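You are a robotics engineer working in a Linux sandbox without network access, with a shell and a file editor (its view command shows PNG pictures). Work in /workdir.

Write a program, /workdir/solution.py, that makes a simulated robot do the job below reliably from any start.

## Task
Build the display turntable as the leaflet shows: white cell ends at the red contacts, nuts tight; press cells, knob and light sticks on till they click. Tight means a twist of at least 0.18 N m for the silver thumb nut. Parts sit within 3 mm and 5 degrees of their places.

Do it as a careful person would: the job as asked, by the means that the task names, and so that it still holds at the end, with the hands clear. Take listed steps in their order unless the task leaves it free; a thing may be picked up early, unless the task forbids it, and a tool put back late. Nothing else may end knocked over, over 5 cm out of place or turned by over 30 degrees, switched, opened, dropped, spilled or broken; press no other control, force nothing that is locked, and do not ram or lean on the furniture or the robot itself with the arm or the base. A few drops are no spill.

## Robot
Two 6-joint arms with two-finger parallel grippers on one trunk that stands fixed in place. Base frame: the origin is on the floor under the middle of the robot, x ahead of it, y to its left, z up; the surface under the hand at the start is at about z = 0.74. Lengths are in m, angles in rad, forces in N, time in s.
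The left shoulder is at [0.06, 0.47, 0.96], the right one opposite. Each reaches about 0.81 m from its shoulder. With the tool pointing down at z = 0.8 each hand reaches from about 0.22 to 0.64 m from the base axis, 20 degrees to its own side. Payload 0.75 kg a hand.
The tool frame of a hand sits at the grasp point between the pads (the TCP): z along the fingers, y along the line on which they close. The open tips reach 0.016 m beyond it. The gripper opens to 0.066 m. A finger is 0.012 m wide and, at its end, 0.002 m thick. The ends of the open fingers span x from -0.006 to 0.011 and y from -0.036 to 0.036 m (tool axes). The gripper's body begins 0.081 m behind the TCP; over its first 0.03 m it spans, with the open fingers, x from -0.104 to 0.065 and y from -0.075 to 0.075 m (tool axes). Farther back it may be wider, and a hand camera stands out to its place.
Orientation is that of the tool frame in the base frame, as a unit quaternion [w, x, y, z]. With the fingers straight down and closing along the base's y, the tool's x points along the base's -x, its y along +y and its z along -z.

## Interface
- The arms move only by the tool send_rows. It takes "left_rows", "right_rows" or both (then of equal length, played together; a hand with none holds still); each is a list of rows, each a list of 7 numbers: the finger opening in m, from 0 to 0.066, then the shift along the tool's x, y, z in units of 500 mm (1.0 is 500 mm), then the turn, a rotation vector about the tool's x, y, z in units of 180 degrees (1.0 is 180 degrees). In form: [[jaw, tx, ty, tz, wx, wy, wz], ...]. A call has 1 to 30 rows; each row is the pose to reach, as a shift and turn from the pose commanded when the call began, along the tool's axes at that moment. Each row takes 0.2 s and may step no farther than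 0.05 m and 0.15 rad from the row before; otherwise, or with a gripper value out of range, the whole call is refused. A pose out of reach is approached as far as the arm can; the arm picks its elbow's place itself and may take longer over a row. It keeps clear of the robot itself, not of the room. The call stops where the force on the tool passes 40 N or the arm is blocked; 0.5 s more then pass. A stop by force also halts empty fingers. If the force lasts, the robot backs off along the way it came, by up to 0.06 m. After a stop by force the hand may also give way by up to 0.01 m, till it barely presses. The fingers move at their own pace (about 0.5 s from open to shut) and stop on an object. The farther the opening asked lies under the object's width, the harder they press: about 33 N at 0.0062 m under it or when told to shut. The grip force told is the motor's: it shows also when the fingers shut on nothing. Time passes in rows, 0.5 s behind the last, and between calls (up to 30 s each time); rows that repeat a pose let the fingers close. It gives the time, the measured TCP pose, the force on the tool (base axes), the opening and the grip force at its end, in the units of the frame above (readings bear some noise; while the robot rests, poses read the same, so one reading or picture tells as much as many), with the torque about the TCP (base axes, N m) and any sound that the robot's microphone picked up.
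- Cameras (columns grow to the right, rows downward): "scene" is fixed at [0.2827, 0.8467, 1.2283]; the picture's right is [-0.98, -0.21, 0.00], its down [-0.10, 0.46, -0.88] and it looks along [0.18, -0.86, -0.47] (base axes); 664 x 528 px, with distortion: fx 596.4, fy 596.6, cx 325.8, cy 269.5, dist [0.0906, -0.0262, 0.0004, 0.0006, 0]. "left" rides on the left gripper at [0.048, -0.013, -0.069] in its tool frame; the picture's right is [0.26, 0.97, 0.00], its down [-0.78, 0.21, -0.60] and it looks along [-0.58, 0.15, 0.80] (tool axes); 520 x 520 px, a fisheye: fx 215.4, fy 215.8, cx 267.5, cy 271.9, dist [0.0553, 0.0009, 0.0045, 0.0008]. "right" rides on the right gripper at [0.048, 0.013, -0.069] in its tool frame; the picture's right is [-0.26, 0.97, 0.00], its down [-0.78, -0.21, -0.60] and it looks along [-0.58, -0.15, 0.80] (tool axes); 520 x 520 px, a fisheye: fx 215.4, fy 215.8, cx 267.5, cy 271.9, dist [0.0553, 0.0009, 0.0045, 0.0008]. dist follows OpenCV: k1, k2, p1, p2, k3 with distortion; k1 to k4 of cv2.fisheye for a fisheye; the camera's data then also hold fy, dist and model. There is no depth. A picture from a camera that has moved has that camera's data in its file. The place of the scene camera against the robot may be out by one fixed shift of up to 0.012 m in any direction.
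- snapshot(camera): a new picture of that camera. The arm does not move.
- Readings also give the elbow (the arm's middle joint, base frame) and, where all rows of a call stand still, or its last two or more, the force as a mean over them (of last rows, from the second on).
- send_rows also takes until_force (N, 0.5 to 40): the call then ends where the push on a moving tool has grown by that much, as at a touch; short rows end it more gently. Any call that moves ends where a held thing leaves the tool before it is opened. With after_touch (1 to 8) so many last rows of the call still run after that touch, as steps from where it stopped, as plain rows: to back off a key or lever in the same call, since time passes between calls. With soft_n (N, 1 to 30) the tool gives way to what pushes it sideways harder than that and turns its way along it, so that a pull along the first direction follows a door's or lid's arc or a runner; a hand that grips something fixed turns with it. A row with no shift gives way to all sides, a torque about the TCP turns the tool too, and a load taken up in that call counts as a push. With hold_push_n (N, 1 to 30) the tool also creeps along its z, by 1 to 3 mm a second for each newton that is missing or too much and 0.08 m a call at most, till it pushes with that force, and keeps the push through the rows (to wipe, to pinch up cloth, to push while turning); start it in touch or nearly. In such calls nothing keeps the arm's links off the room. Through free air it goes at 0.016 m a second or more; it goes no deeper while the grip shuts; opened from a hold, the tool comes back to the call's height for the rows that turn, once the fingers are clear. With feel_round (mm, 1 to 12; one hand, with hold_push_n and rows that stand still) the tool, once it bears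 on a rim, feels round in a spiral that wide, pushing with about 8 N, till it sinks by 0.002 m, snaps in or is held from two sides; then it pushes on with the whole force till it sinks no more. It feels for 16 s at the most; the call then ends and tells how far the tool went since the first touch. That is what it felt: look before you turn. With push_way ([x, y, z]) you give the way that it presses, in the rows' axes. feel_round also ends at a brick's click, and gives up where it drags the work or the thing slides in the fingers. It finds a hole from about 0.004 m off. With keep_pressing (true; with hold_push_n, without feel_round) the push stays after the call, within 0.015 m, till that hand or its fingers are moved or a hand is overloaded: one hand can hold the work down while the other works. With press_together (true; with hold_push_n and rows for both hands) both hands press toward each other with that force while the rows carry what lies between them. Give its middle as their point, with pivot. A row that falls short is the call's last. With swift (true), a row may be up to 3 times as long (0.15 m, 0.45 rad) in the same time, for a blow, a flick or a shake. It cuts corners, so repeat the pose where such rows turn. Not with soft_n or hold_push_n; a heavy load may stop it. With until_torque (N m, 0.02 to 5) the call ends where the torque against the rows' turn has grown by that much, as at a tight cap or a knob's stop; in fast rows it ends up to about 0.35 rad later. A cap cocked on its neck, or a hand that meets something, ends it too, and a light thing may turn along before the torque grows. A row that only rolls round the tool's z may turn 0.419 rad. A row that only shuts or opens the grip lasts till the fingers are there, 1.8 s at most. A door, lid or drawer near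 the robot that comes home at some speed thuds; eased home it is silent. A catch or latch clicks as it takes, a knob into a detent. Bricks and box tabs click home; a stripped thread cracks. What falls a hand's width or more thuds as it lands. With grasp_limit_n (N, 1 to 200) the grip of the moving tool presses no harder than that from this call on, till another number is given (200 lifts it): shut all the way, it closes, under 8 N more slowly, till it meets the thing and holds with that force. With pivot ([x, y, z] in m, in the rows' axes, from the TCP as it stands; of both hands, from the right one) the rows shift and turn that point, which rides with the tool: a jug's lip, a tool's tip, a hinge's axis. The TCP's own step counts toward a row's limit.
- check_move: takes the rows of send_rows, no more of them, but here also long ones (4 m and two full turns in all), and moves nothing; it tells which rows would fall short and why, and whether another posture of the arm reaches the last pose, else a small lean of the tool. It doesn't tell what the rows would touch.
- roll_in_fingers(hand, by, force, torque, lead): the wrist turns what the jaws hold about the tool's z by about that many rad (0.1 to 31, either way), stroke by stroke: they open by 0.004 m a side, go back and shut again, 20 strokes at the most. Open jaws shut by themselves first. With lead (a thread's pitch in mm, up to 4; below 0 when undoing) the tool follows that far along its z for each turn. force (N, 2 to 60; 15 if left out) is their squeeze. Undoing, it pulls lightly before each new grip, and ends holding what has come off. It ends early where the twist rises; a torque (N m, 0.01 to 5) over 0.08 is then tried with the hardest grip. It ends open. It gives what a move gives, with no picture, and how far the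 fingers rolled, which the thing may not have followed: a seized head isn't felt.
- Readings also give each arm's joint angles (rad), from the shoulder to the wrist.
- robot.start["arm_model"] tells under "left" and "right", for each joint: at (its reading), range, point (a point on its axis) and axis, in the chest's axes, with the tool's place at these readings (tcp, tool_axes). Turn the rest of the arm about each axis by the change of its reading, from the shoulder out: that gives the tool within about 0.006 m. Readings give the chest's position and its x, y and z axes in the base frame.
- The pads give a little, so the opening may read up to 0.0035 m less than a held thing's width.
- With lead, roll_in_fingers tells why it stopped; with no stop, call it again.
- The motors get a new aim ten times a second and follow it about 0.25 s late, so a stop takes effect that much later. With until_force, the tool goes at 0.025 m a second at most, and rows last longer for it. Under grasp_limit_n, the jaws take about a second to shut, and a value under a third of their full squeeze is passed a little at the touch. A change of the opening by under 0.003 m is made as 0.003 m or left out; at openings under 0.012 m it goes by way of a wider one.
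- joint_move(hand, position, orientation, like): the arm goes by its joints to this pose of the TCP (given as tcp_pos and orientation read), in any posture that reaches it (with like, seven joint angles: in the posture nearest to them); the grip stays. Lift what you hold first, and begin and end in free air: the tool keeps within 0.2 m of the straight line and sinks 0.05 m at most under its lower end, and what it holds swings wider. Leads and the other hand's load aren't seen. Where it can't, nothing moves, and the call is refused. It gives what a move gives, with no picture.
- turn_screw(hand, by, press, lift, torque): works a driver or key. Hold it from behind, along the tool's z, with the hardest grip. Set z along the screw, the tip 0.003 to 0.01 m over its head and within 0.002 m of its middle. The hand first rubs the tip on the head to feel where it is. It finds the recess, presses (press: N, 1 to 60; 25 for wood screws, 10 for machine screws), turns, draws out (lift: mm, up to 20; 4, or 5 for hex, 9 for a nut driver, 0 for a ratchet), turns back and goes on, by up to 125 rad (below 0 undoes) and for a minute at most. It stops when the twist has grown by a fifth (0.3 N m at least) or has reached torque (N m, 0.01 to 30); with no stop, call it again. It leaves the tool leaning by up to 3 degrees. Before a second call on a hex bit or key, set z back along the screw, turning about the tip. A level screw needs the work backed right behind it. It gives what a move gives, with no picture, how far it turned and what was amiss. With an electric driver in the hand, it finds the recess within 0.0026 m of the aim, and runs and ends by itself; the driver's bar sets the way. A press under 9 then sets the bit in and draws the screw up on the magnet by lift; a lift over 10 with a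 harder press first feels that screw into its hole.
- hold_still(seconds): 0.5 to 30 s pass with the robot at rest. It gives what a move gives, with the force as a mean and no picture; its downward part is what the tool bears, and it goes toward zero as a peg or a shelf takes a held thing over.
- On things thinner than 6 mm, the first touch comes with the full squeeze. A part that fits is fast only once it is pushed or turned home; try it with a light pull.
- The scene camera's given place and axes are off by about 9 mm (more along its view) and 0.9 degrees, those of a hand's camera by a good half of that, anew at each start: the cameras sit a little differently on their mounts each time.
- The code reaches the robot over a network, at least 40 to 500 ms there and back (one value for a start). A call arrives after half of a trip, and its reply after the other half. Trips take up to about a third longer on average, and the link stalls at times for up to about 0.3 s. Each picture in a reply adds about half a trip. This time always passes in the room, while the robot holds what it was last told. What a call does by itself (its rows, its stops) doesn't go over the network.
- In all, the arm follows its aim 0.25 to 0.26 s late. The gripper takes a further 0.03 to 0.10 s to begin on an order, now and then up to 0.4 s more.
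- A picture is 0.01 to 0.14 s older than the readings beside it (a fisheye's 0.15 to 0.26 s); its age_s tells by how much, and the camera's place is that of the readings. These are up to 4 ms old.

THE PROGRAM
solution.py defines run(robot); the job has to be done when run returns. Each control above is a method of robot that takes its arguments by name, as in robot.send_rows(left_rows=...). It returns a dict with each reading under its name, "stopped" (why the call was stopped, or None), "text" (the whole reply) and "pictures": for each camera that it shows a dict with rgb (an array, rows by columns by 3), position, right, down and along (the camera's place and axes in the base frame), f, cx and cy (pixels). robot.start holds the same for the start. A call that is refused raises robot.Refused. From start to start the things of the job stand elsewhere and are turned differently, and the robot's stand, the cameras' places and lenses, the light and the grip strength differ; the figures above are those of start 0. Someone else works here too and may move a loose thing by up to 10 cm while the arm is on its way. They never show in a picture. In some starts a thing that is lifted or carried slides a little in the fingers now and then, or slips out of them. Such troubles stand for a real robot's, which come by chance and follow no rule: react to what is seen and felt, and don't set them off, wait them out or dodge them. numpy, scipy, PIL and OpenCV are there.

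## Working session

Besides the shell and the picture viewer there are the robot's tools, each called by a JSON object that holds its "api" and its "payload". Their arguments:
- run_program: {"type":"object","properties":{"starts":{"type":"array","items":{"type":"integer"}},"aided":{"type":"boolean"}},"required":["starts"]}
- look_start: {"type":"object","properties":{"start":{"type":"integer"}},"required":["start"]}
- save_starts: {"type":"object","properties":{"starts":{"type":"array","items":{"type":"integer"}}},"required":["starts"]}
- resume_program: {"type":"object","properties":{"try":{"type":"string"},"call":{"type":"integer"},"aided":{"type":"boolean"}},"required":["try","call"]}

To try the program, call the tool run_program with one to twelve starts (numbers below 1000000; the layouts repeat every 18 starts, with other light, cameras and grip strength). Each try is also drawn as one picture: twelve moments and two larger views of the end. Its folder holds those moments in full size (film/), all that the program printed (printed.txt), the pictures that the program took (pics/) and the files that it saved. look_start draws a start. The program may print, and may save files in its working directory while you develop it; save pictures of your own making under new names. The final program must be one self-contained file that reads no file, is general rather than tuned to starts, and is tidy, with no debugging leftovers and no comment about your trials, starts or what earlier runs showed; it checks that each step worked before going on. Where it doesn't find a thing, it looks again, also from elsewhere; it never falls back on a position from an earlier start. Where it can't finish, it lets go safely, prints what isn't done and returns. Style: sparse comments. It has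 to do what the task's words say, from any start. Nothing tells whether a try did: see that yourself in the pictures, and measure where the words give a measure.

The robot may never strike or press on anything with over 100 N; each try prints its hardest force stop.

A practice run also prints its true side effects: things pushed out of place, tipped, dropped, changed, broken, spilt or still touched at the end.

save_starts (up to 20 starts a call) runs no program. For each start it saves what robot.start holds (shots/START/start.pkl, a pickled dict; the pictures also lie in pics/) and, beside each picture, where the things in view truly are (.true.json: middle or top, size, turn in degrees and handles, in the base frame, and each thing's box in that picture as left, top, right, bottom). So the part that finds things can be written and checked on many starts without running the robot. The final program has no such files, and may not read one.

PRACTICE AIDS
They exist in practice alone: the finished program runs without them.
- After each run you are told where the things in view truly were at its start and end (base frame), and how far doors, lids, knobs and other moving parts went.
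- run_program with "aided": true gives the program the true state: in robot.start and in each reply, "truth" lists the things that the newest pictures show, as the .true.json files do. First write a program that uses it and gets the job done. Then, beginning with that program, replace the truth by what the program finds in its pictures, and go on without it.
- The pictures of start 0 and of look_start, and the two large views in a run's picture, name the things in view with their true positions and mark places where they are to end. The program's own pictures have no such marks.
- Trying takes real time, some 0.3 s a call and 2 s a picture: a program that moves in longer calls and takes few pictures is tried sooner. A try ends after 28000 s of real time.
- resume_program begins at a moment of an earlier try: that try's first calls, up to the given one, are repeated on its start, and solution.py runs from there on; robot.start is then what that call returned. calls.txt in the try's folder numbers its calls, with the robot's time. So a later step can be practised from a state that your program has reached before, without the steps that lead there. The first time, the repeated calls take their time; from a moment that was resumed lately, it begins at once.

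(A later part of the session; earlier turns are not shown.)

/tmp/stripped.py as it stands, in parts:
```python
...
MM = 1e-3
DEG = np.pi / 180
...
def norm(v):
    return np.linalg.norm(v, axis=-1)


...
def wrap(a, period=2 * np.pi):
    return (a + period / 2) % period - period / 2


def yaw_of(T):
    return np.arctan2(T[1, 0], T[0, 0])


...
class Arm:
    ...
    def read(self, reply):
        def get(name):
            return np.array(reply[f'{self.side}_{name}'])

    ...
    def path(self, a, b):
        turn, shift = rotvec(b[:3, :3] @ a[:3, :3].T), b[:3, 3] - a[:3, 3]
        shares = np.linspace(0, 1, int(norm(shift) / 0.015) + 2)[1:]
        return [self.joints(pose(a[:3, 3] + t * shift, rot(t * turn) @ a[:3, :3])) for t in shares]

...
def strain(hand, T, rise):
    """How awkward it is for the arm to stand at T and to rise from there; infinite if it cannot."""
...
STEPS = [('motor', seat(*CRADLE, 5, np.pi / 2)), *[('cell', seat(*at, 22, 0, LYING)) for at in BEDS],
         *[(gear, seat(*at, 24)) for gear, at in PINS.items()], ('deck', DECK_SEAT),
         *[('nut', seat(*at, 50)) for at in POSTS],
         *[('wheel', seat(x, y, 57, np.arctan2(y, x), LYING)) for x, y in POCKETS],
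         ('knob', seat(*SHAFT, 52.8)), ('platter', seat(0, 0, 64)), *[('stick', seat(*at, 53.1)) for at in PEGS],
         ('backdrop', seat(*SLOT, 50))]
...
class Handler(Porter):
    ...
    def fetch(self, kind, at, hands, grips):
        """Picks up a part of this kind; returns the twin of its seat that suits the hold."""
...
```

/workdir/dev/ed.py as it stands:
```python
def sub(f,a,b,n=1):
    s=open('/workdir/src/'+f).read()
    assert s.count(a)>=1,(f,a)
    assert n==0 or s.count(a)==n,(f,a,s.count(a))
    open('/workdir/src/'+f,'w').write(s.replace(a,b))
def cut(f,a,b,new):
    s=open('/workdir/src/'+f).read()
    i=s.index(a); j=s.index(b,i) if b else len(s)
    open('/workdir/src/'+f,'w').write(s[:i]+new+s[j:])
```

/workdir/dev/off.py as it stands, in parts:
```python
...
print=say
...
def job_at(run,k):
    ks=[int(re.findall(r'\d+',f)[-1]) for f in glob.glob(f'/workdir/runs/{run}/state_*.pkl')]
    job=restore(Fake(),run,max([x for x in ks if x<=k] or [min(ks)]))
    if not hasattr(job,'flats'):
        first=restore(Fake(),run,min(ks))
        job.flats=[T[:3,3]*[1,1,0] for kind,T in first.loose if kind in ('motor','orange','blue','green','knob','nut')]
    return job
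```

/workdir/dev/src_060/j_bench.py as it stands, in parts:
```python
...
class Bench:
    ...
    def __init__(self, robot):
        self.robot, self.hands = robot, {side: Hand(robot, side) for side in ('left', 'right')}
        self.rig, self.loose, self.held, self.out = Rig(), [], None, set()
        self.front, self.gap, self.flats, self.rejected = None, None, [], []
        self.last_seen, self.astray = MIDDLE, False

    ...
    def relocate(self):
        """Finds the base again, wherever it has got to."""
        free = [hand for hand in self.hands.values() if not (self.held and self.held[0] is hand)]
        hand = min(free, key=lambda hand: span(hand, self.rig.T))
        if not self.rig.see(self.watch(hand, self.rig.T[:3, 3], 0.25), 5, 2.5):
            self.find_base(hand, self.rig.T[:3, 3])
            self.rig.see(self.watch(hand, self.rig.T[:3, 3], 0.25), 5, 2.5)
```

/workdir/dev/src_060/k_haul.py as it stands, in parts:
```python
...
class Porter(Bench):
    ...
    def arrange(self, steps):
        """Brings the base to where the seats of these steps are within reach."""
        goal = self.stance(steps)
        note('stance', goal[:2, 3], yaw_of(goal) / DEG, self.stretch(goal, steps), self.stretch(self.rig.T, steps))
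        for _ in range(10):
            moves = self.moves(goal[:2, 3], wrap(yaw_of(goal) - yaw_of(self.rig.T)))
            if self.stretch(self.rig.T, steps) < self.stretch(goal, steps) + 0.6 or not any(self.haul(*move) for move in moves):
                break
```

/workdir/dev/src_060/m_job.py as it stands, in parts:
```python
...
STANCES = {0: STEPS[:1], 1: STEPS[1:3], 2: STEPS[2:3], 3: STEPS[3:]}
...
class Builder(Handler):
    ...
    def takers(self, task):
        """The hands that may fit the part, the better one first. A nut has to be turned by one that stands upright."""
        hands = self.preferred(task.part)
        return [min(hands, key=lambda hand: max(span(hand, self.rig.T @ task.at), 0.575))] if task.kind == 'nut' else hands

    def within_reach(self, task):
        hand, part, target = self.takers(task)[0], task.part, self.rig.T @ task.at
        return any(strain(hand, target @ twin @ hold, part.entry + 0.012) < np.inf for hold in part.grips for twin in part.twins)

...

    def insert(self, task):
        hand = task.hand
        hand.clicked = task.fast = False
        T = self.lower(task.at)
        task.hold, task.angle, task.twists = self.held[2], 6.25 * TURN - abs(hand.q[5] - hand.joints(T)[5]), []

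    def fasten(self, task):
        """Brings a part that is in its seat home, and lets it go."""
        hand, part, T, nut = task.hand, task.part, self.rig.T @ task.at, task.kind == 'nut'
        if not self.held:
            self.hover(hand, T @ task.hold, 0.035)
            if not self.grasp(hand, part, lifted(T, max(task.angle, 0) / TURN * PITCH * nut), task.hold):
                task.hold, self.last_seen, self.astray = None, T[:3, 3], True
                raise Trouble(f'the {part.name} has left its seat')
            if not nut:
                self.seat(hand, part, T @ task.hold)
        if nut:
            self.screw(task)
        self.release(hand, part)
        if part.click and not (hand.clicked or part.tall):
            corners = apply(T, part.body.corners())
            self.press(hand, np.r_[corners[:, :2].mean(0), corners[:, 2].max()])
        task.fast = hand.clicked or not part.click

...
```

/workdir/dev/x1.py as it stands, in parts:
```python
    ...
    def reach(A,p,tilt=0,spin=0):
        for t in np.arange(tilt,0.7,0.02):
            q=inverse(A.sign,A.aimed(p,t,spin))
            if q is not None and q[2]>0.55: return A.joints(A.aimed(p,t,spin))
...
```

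```bash
cd /workdir && python3 - <<'EOF'
import sys; sys.path.insert(0,'dev')
from ed import *
cut('m_job.py','    def within_reach(self, task):','    def insert(self, task):','''    def retrieve(self, task):
        """Brings the base back if it has strayed from its stance, or so far that the seat is out of reach."""
        done, part = len(self.rig.built), task.part
        if norm(self.rig.T[:2, 3] - self.berth) > 0.03:
            self.arrange(STANCES.get(done, STEPS[done:]))
        hand, target = self.takers(task)[0], self.rig.T @ task.at
        if all(strain(hand, target @ twin @ hold, part.entry + 0.012) == np.inf for hold in part.grips for twin in part.twins):
            self.arrange([(task.kind, task.at)])

    def take(self, task):
        task.hand = None
        covered = task.kind == 'deck' and self.covered(task)
        if task.kind == 'deck' and not covered:
            self.relocate()
        if not self.covered(task):
            self.retrieve(task)
        task.at = self.fetch(task.kind, task.at, self.takers(task), task.part.grips)
        task.hand = self.held[0]
        if covered:
            self.relocate()

''')
sub('m_job.py','''        hand, part, T, nut = task.hand, task.part, self.rig.T @ task.at, task.kind == 'nut'
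        if not self.held:
''','''        hand, part, nut = task.hand, task.part, task.kind == 'nut'
        if nut and not self.held:
            self.retrieve(task)
        T = self.rig.T @ task.at
        if not self.held:
''')
sub('k_haul.py','''for move in moves):
                break
''','''for move in moves):
                break
        self.berth = self.rig.T[:2, 3]
''')
sub('j_bench.py',"        self.front, self.gap, self.flats, self.rejected = None, None, [], []","        self.front, self.gap, self.berth, self.flats, self.rejected = None, None, None, [], []")
EOF
python3 dev/strip.py /tmp/stripped.py
cat > /tmp/drift.py <<'EOF'
exec(open('/workdir/dev/off.py').read())
for s in range(83,95):
    run=f'058_start{s}'; txt=open(f'/workdir/runs/{run}/notes.txt').read()
    ks={int(m[1]):int(m[0]) for m in re.findall(r'== (\d+) t=\d+ done (\d+)',txt)}
    if 19 not in ks: continue
    Ts={d:job_at(run,k).rig.T for d,k in ks.items() if d>=3}
    print(s,'drift mm',round(max(norm((T-Ts[3])[:2,3]) for T in Ts.values())/MM,1),'yaw',round(max(abs(wrap(yaw_of(T)-yaw_of(Ts[3]))) for T in Ts.values())/DEG,1))
EOF
python3 /tmp/drift.py
```

```text
undefined set() unused {'__len__'} lines 2248 longest 145
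83 drift mm 14.7 yaw 6.5
84 drift mm 2.8 yaw 1.0
85 drift mm 2.4 yaw 0.7
87 drift mm 5.8 yaw 0.8
88 drift mm 3.6 yaw 1.0
89 drift mm 6.7 yaw 1.9
90 drift mm 9.6 yaw 2.1
91 drift mm 3.4 yaw 1.1
92 drift mm 6.2 yaw 1.1
93 drift mm 9.5 yaw 2.6
94 drift mm 3.8 yaw 0.9
```

```bash
cd /workdir && cat dev/strip.py && cat src/a_geom.py src/b_models.py
```

```text
"""src -> final single file"""
import glob,re,ast,sys
text=''.join(open(f).read() for f in sorted(glob.glob('/workdir/src/[a-y]_*.py')))
drop=re.compile(r"\s*(note\(|log_fit\(|log_pose\(|checkpoint\(|if found: note\(|before = self\.rig\.T$|over = axes @|p[0-3] = hand\.tool$|.*# dev$)")
text='\n'.join(l for l in text.split('\n') if not drop.match(l)).replace('GAVE UP','Giving up')
tree=ast.parse(text)
import builtins
bound={n.id for n in ast.walk(tree) if isinstance(n,ast.Name) and isinstance(n.ctx,ast.Store)}|{n.name for n in ast.walk(tree) if isinstance(n,(ast.FunctionDef,ast.ClassDef,ast.ExceptHandler))}
bound|={n.arg for n in ast.walk(tree) if isinstance(n,ast.arg)}|{(a.asname or a.name) for n in ast.walk(tree) if isinstance(n,(ast.Import,ast.ImportFrom)) for a in n.names}
used={n.id for n in ast.walk(tree) if isinstance(n,ast.Name) and isinstance(n.ctx,ast.Load)}|{n.attr for n in ast.walk(tree) if isinstance(n,ast.Attribute) and isinstance(n.ctx,ast.Load)}
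names={n.id for n in ast.walk(tree) if isinstance(n,ast.Name) and isinstance(n.ctx,ast.Load)}
print('undefined',names-bound-set(dir(builtins)),'unused',bound-used-{'_','run','__init__'},'lines',text.count('\n'),'longest',max(map(len,text.split('\n'))))
open(sys.argv[1] if len(sys.argv)>1 else '/workdir/solution.py','w').write(text)
from functools import cached_property
from itertools import product

import cv2
import numpy as np
from scipy import fft
from scipy.optimize import least_squares
from scipy.spatial import ConvexHull
from scipy.spatial.transform import Rotation

MM = 1e-3
DEG = np.pi / 180
UP = np.array([0.0, 0.0, 1.0])


class Trouble(Exception):
    """A step that cannot be finished."""


class Lost(Trouble):
    """A part that a whole search has not found."""


class Afar(Trouble):
    """A pose that the arm cannot take."""


class Stopped(Trouble):
    """A move that the robot broke off."""


# ---------------------------------------------------------------- geometry

def rot(v):
    return Rotation.from_rotvec(np.array(v, float)).as_matrix()


def rotvec(R):
    return Rotation.from_matrix(R).as_rotvec()


def rot_y(a):
    return rot([0, a, 0])


def rot_z(a):
    return rot([0, 0, a])


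def pose(p=(0, 0, 0), R=None):
    T = np.eye(4)
    T[:3, 3] = p
    if R is not None:
        T[:3, :3] = R
    return T


def lifted(T, height):
    return pose(T[:3, 3] + height * UP, T[:3, :3])


def inv(T):
    return pose(-T[:3, :3].T @ T[:3, 3], T[:3, :3].T)


def apply(T, P):
    return np.asarray(P) @ T[:3, :3].T + T[:3, 3]


def norm(v):
    return np.linalg.norm(v, axis=-1)


def unit(v):
    return v / (norm(v)[..., None] + 1e-12)


def wrap(a, period=2 * np.pi):
    return (a + period / 2) % period - period / 2


def yaw_of(T):
    return np.arctan2(T[1, 0], T[0, 0])


def lean_of(T):
    return np.arccos(np.clip(T[2, 2], -1, 1))


def freedom(T, shift, turn):
    """Twists (6 x 6) of one standard deviation along and about the axes of frame T."""
    R, p = T[:3, :3], T[:3, 3]
    turns = R * (np.ones(3) * turn)
    return np.block([[R * (np.ones(3) * shift), np.cross(p, turns.T).T], [np.zeros((3, 3)), turns]])


def twisted(twist, T):
    """Frame T moved by a small twist, turning about its own origin."""
    p = T[:3, 3]
    return pose(p + twist[:3] + np.cross(twist[3:], p), rot(twist[3:]) @ T[:3, :3])


# ---------------------------------------------------------------- the kit (mm)

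FLOOR = np.array([0.3, 0.28, 0.26])


def box(x0, x1, y0, y1, z0, z1, colour):
    return [min(x0, x1), min(y0, y1), z0, max(x0, x1), max(y0, y1), z1, 0, *colour]


def rod(x, y, r, z0, z1, colour):
    return [x - r, y - r, z0, x + r, y + r, z1, 1, *colour]


class Body:
    """Boxes and upright cylinders. Those given as vague hide what lies behind them, but show no edges."""

    def __init__(self, *pieces, vague=(), shade=0.55, step=3.0):
        a, self.sharp = np.array([*pieces, *vague], float), len(pieces)
        self.lo, self.hi, self.round, self.colour = a[:, :3] * MM, a[:, 3:6] * MM, a[:, 6] > 0, a[:, 7:]
        self.shade, self.step, self.marks = shade, step * MM, None
        self.middle, self.size = self.corners().mean(0), norm(np.ptp(self.corners(), axis=0)) / 2

    def cast(self, origin, rays):
        """Distance and colour of what each ray hits."""
        rays = np.where(np.abs(rays) < 1e-9, 1e-9, rays).astype(np.float32)
        lo, hi = (self.lo - origin).astype(np.float32), (self.hi - origin).astype(np.float32)
        near, far = [], []
        for k in range(3):
            a, b = lo[:, k] / rays[:, [k]], hi[:, k] / rays[:, [k]]
            near.append(np.minimum(a, b))
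            far.append(np.maximum(a, b))
        enter, leave = np.maximum(near[0], near[1]), np.minimum(far[0], far[1])
        middle, radius = (lo + hi)[self.round, :2] / 2, (hi - lo)[self.round, 0] / 2
        flat = (rays[:, :2] ** 2).sum(1, keepdims=True)
        t = rays[:, :2] @ middle.T / flat
        half = t * t - ((middle ** 2).sum(1) - radius ** 2) / flat
        half = np.where(half > 0, np.sqrt(np.abs(half)), -1)
        enter[:, self.round], leave[:, self.round] = t - half, t + half
        first = np.maximum(enter, near[2])
        first[(first > np.minimum(leave, far[2])) | (first < 0)] = 9
        hit = np.arange(len(rays)), first.argmin(1)
        return first[hit], self.colour[hit[1]] * np.where(near[2][hit] > enter[hit], 1, self.shade)[:, None]

    def distance(self, points):
        """Roughly how far the nearest of the points is from the body."""
        offset, half = points[:, None] - (self.lo + self.hi) / 2, (self.hi - self.lo) / 2
        gap = np.abs(offset) - half
        flat = np.where(self.round, norm(offset[..., :2]) - half[:, 0], gap[..., :2].max(-1))
        return np.maximum(flat, gap[..., 2]).min()

    def pieces(self, shift):
        """Its sharp and its vague pieces, shifted."""
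        return np.split(np.c_[(self.lo + shift) / MM, (self.hi + shift) / MM, self.round, self.colour], [self.sharp])

    def corners(self):
        lo, hi = self.lo.min(0), self.hi.max(0)
        return np.array([(x, y, z) for x in (lo[0], hi[0]) for y in (lo[1], hi[1]) for z in (lo[2], hi[2])])

    def ticks(self, length):
        n = int(np.clip(length / self.step, 1, 12 + length / self.step / 2))
        return (np.arange(n) + 0.5) / n

    def fixed_marks(self):
        marks = []
        for i, size in enumerate(self.hi - self.lo):
            levels = (0, 1) if size[2] > 0.5 * MM else (1,)
            if self.round[i]:
                for a in self.ticks(max(np.pi * size[0], 14 * self.step)) * 2 * np.pi:
                    c, s = np.cos(a), np.sin(a)
                    marks += [[i, 0.5 + c / 2, 0.5 + s / 2, z, -s, c, 0] for z in levels]
                continue
            for t in self.ticks(size[0]):
                marks += [[i, t, y, z, 1, 0, 0] for y in (0, 1) for z in levels]
            for t in self.ticks(size[1]):
                marks += [[i, x, t, z, 0, 1, 0] for x in (0, 1) for z in levels]
            for t in self.ticks(size[2]) if size[2] > 4 * MM else ():
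                marks += [[i, x, y, t, 0, 0, 1] for x in (0, 1) for y in (0, 1)]
        return marks

    @cached_property
    def centroid(self):
        volumes = np.prod(self.hi - self.lo, axis=1)
        return volumes @ (self.lo + self.hi) / 2 / volumes.sum()

    @cached_property
    def rim(self):
        return self.outline(np.ones(3))[0]

    def outline(self, eye):
        """Points and tangents of all edges, and of the cylinders' silhouettes as seen from eye."""
        if self.marks is None:
            self.marks = np.array(self.fixed_marks())
        size, marks = self.hi - self.lo, [self.marks]
        for i in np.flatnonzero(self.round & (size[:, 2] > 2 * MM)):
            to_eye = (eye - self.lo[i] - size[i] / 2)[:2]
            spread = np.arccos(min(size[i, 0] / 2 / norm(to_eye), 1))
            for a in np.arctan2(to_eye[1], to_eye[0]) + np.array([-spread, spread]):
                marks.append([[i, 0.5 + np.cos(a) / 2, 0.5 + np.sin(a) / 2, t, 0, 0, 1] for t in self.ticks(size[i, 2])])
        marks = np.vstack(marks)
        marks = marks[marks[:, 0] < self.sharp]
        i = marks[:, 0].astype(int)
        return self.lo[i] + size[i] * marks[:, 1:4], marks[:, 4:]


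WOOD, PLY, PLATE, STEEL = (0.8, 0.72, 0.56), (0.76, 0.61, 0.39), (0.48, 0.49, 0.51), (0.48, 0.48, 0.48)
BLACK, WHITE, RED, HOLE = (0.14, 0.14, 0.14), (0.9, 0.9, 0.86), (0.68, 0.21, 0.17), (0.12, 0.09, 0.06)
YELLOW, TEAL, BLUE, GREEN = (0.81, 0.66, 0.22), (0.16, 0.42, 0.39), (0.23, 0.33, 0.58), (0.21, 0.48, 0.23)
ORANGE, CREAM, SILVER = (0.9, 0.45, 0.14), (0.8, 0.77, 0.62), (0.65, 0.64, 0.6)
GREY, SLATE, GLOSS = (0.42, 0.42, 0.41), (0.33, 0.42, 0.5), (0.2, 0.2, 0.2)

SIDES = (-1, 1)
POSTS = [(90 * i, 68 * j) for i in SIDES for j in SIDES]
PINS = {'orange': (0, 0), 'blue': (22.5, 39), 'green': (58.4, 42.8)}
CRADLE, BEDS = (67.25, -4.3), [(-68, 22), (-68, -22)]
POCKETS, PEGS, SHAFT, SLOT = [(44, 0), (0, 44), (-44, 0), (0, -44)], [(-88, 0), (88, 0)], (40, -70), (0, 74.5)


def frame(x, y, a, b, wall, z0, z1, colour=BLACK):
    return [piece for k in SIDES for piece in (box(x + k * a, x + k * (a + wall), y - b - wall, y + b + wall, z0, z1, colour),
                                               box(x - a, x + a, y + k * b, y + k * (b + wall), z0, z1, colour))]


def tray(colour):
    return Body(box(-163.7, 163.7, -128.7, 128.7, 0, 4, colour), *frame(0, 0, 163.7, 128.7, 2.6, 0, 11.5, colour), shade=0.7, step=5)


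def cradle(x, y):
    ends = [box(x - 17.6, x + 17.6, y + 30 * j, y + 32.6 * j, 5, 12.5, BLACK) for j in SIDES]
    return ends + [box(x + 15 * i, x + 17.6 * i, y + 12.4 * j, y + 30 * j, 5, 12.5, BLACK) for i in SIDES for j in SIDES]


def cell_holder(x, y):
    contacts = [box(x + 26.1 * i, x + 29.6 * i, y - 7.5, y + 7.5, 5, 26.8, RED if i > 0 else BLACK) for i in SIDES]
    clips = [box(x + 16.3 * i, x + 21.8 * i, y + 13.45 * j, y + 16 * j, 5, 22, BLACK) for i in SIDES for j in SIDES]
    return [box(x - 22, x + 22, y - 7, y + 7, 5, 9.2, BLACK), *contacts, *clips]


def idler(radius, colour):
    return Body(rod(0, 0, radius, 0, 7, colour), rod(0, 0, 7.9, 7, 19.8, colour), rod(0, 0, 3.25, -0.05, 19.85, BLACK), step=2)


TABLE = Body(box(-2000, 2000, -2000, 2000, -20, 0, WOOD))
LEFT_TRAY, RIGHT_TRAY = tray(SLATE), tray(GREY)
BASE = Body(box(-105, 105, -85, 85, 0, 5, PLATE), box(-35, 35, -79, -65, 5, 5.2, WHITE),
            *[rod(*at, *size, STEEL) for at in POSTS for size in ((6.9, 5, 45), (2.85, 45, 59))],
            *[rod(*at, *size, STEEL) for at in PINS.values() for size in ((5.9, 5, 23), (2.85, 23, 39))],
            *cradle(*CRADLE), *cell_holder(*BEDS[0]), *cell_holder(*BEDS[1]))
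DECK = Body(box(-105, 105, -85, 85, 0, 5, PLY), rod(0, 0, 14.9, 5, 15.7, BLACK), *frame(*SLOT, 56.2, 2.7, 2.85, 5, 14.5),
            *[rod(*at, 3.6, 5, 5.05, HOLE) for at in POSTS],
            *[piece for x, y in POCKETS for piece in frame(x, y, *((8.7, 7.45) if x else (7.45, 8.7)), 2.85, 5, 9.5)],
            *[rod(*at, 8.8, 5, 8.1, BLACK) for at in PEGS], rod(*SHAFT, 7, 5, 7.8, STEEL), rod(*SHAFT, 2.6, 7.8, 17.6, STEEL),
            vague=[rod(*at, 3.55, 8.1, 16, GLOSS) for at in PEGS])
MOTOR = Body(box(-29, 29, -13.9, 13.9, 0, 15, YELLOW), box(-24.4, 2.3, -10.3, 10.3, 15, 15.1, WHITE),
             rod(20.5, 0, 7.9, 15, 24.8, WHITE), step=2)
CELL = Body(rod(0, 0, 12.5, -24.7, 10.5, TEAL), rod(0, 0, 13.1, 10.5, 24.2, WHITE), shade=0.9, step=2)
ORANGE_GEAR = Body(rod(0, 0, 30.1, 0, 7, ORANGE), rod(0, 0, 7.9, 7, 45, ORANGE), rod(0, 0, 3.25, -0.05, 0, BLACK), shade=1, step=2)
BLUE_GEAR, GREEN_GEAR = idler(15.4, BLUE), idler(21.4, GREEN)
NUT = Body(rod(0, 0, 12.2, 15.8, 16, SILVER), rod(0, 0, 3, 16, 16.05, BLACK), vague=[rod(0, 0, 6, 0, 6, SILVER)], step=2)
WHEEL = Body(rod(0, 0, 6.85, -7.6, 7.6, RED), shade=1, step=1.5)
KNOB = Body(rod(0, 0, 9.95, 0, 15.8, GLOSS), rod(0, 0, 3, -0.05, 0, (0.03, 0.03, 0.03)), shade=0.5, step=2)
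PLATTER = Body(rod(0, 0, 62.8, 0, 6, WHITE), rod(0, 0, 21.7, 6, 23.7, WHITE), rod(0, 0, 19.6, 23.7, 24, GLOSS), shade=1)
STICK = Body(rod(0, 0, 8.8, 0, 18.6, BLACK), rod(0, 0, 7.9, 18.6, 59.4, CREAM), rod(0, 0, 8.15, 59.4, 62.3, BLACK), shade=0.8, step=1.5)
BACKDROP = Body(box(-54.9, 54.9, -1.95, 1.95, 0, 99.7, GREEN), shade=1, step=2)
```

```bash
cd /workdir && grep -nE "^\s*#|#" /tmp/stripped.py | grep -v "# -----" | head; echo ---; grep -niE "trial|start [0-9]|run [0-9]|debug|todo|truth|pickle|open\(|note\(|LOG|earlier run" /tmp/stripped.py | head; echo ---; grep -n "print(" /tmp/stripped.py; echo ---; grep -nE "side, before|before" /tmp/stripped.py | head -12; echo ---; awk 'length>135' /tmp/stripped.py | wc -l; python3 -m pyflakes /tmp/stripped.py 2>&1 | head -5; grep -n "__len__" -B2 -A2 /tmp/stripped.py
```

```text
452:# Corners of a finger in mm: along the tool's x, outward from the pad, along the tool's z.
1147:# Large things come first, as each is looked for in what the earlier ones leave of a picture.
---
819:    """Logarithmic brightness and colour, in which light and colour cast are mere offsets."""
820:    return np.log(np.asarray(rgb, np.float32) + 0.08) @ TONES.T
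947:    return np.log1p((miss[..., 0] / 0.3) ** 2 + (along / (0.08 + 0.2 * strength)) ** 2 + (across / (0.07 + 0.08 * strength)) ** 2)
---
2071:                return print('A nut is down on the deck, but turns in the fingers before the twist has risen.')
2231:            print('The turntable is built.')
2234:            print(f'Giving up: {trouble}. Not fitted: {rest}.')
2244:                print(f'The hands are not clear yet: {fault}.')
---
1219:    """How far the tool at T could sink before its palm met the low fittings of a tray."""
1288:        """The body by which the rig is recognised, and the things that only stand behind or before it."""
1798:        before = (self.source[1] @ hold)[:3, 1]
1802:        options = [(cost + far + (before @ T[:3, 1] > 0.8) + 0.3 * strain(hand, T, 0.03), T) for cost, tool in landings(part, hold)
2055:                side, before = hand.tool[:3, 1], hand.q[5]
2064:                task.angle -= abs(hand.q[5] - before)
2071:                return print('A nut is down on the deck, but turns in the fingers before the twist has risen.')
---
10
python3.13: No module named pyflakes
310-        self.points, self.normals, self.steps = points, normals, steps
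311-
312:    def __len__(self):
313-        return len(self.points)
314-
```

```bash
cd /workdir && rm -rf dev/src_061; cp -r src dev/src_061 && python3 dev/strip.py && cp solution.py dev/final_061.py && md5sum solution.py
```

```text
undefined set() unused {'__len__'} lines 2248 longest 145
4b23f3a924cd13a7a1b73a6357f968e5  solution.py
```

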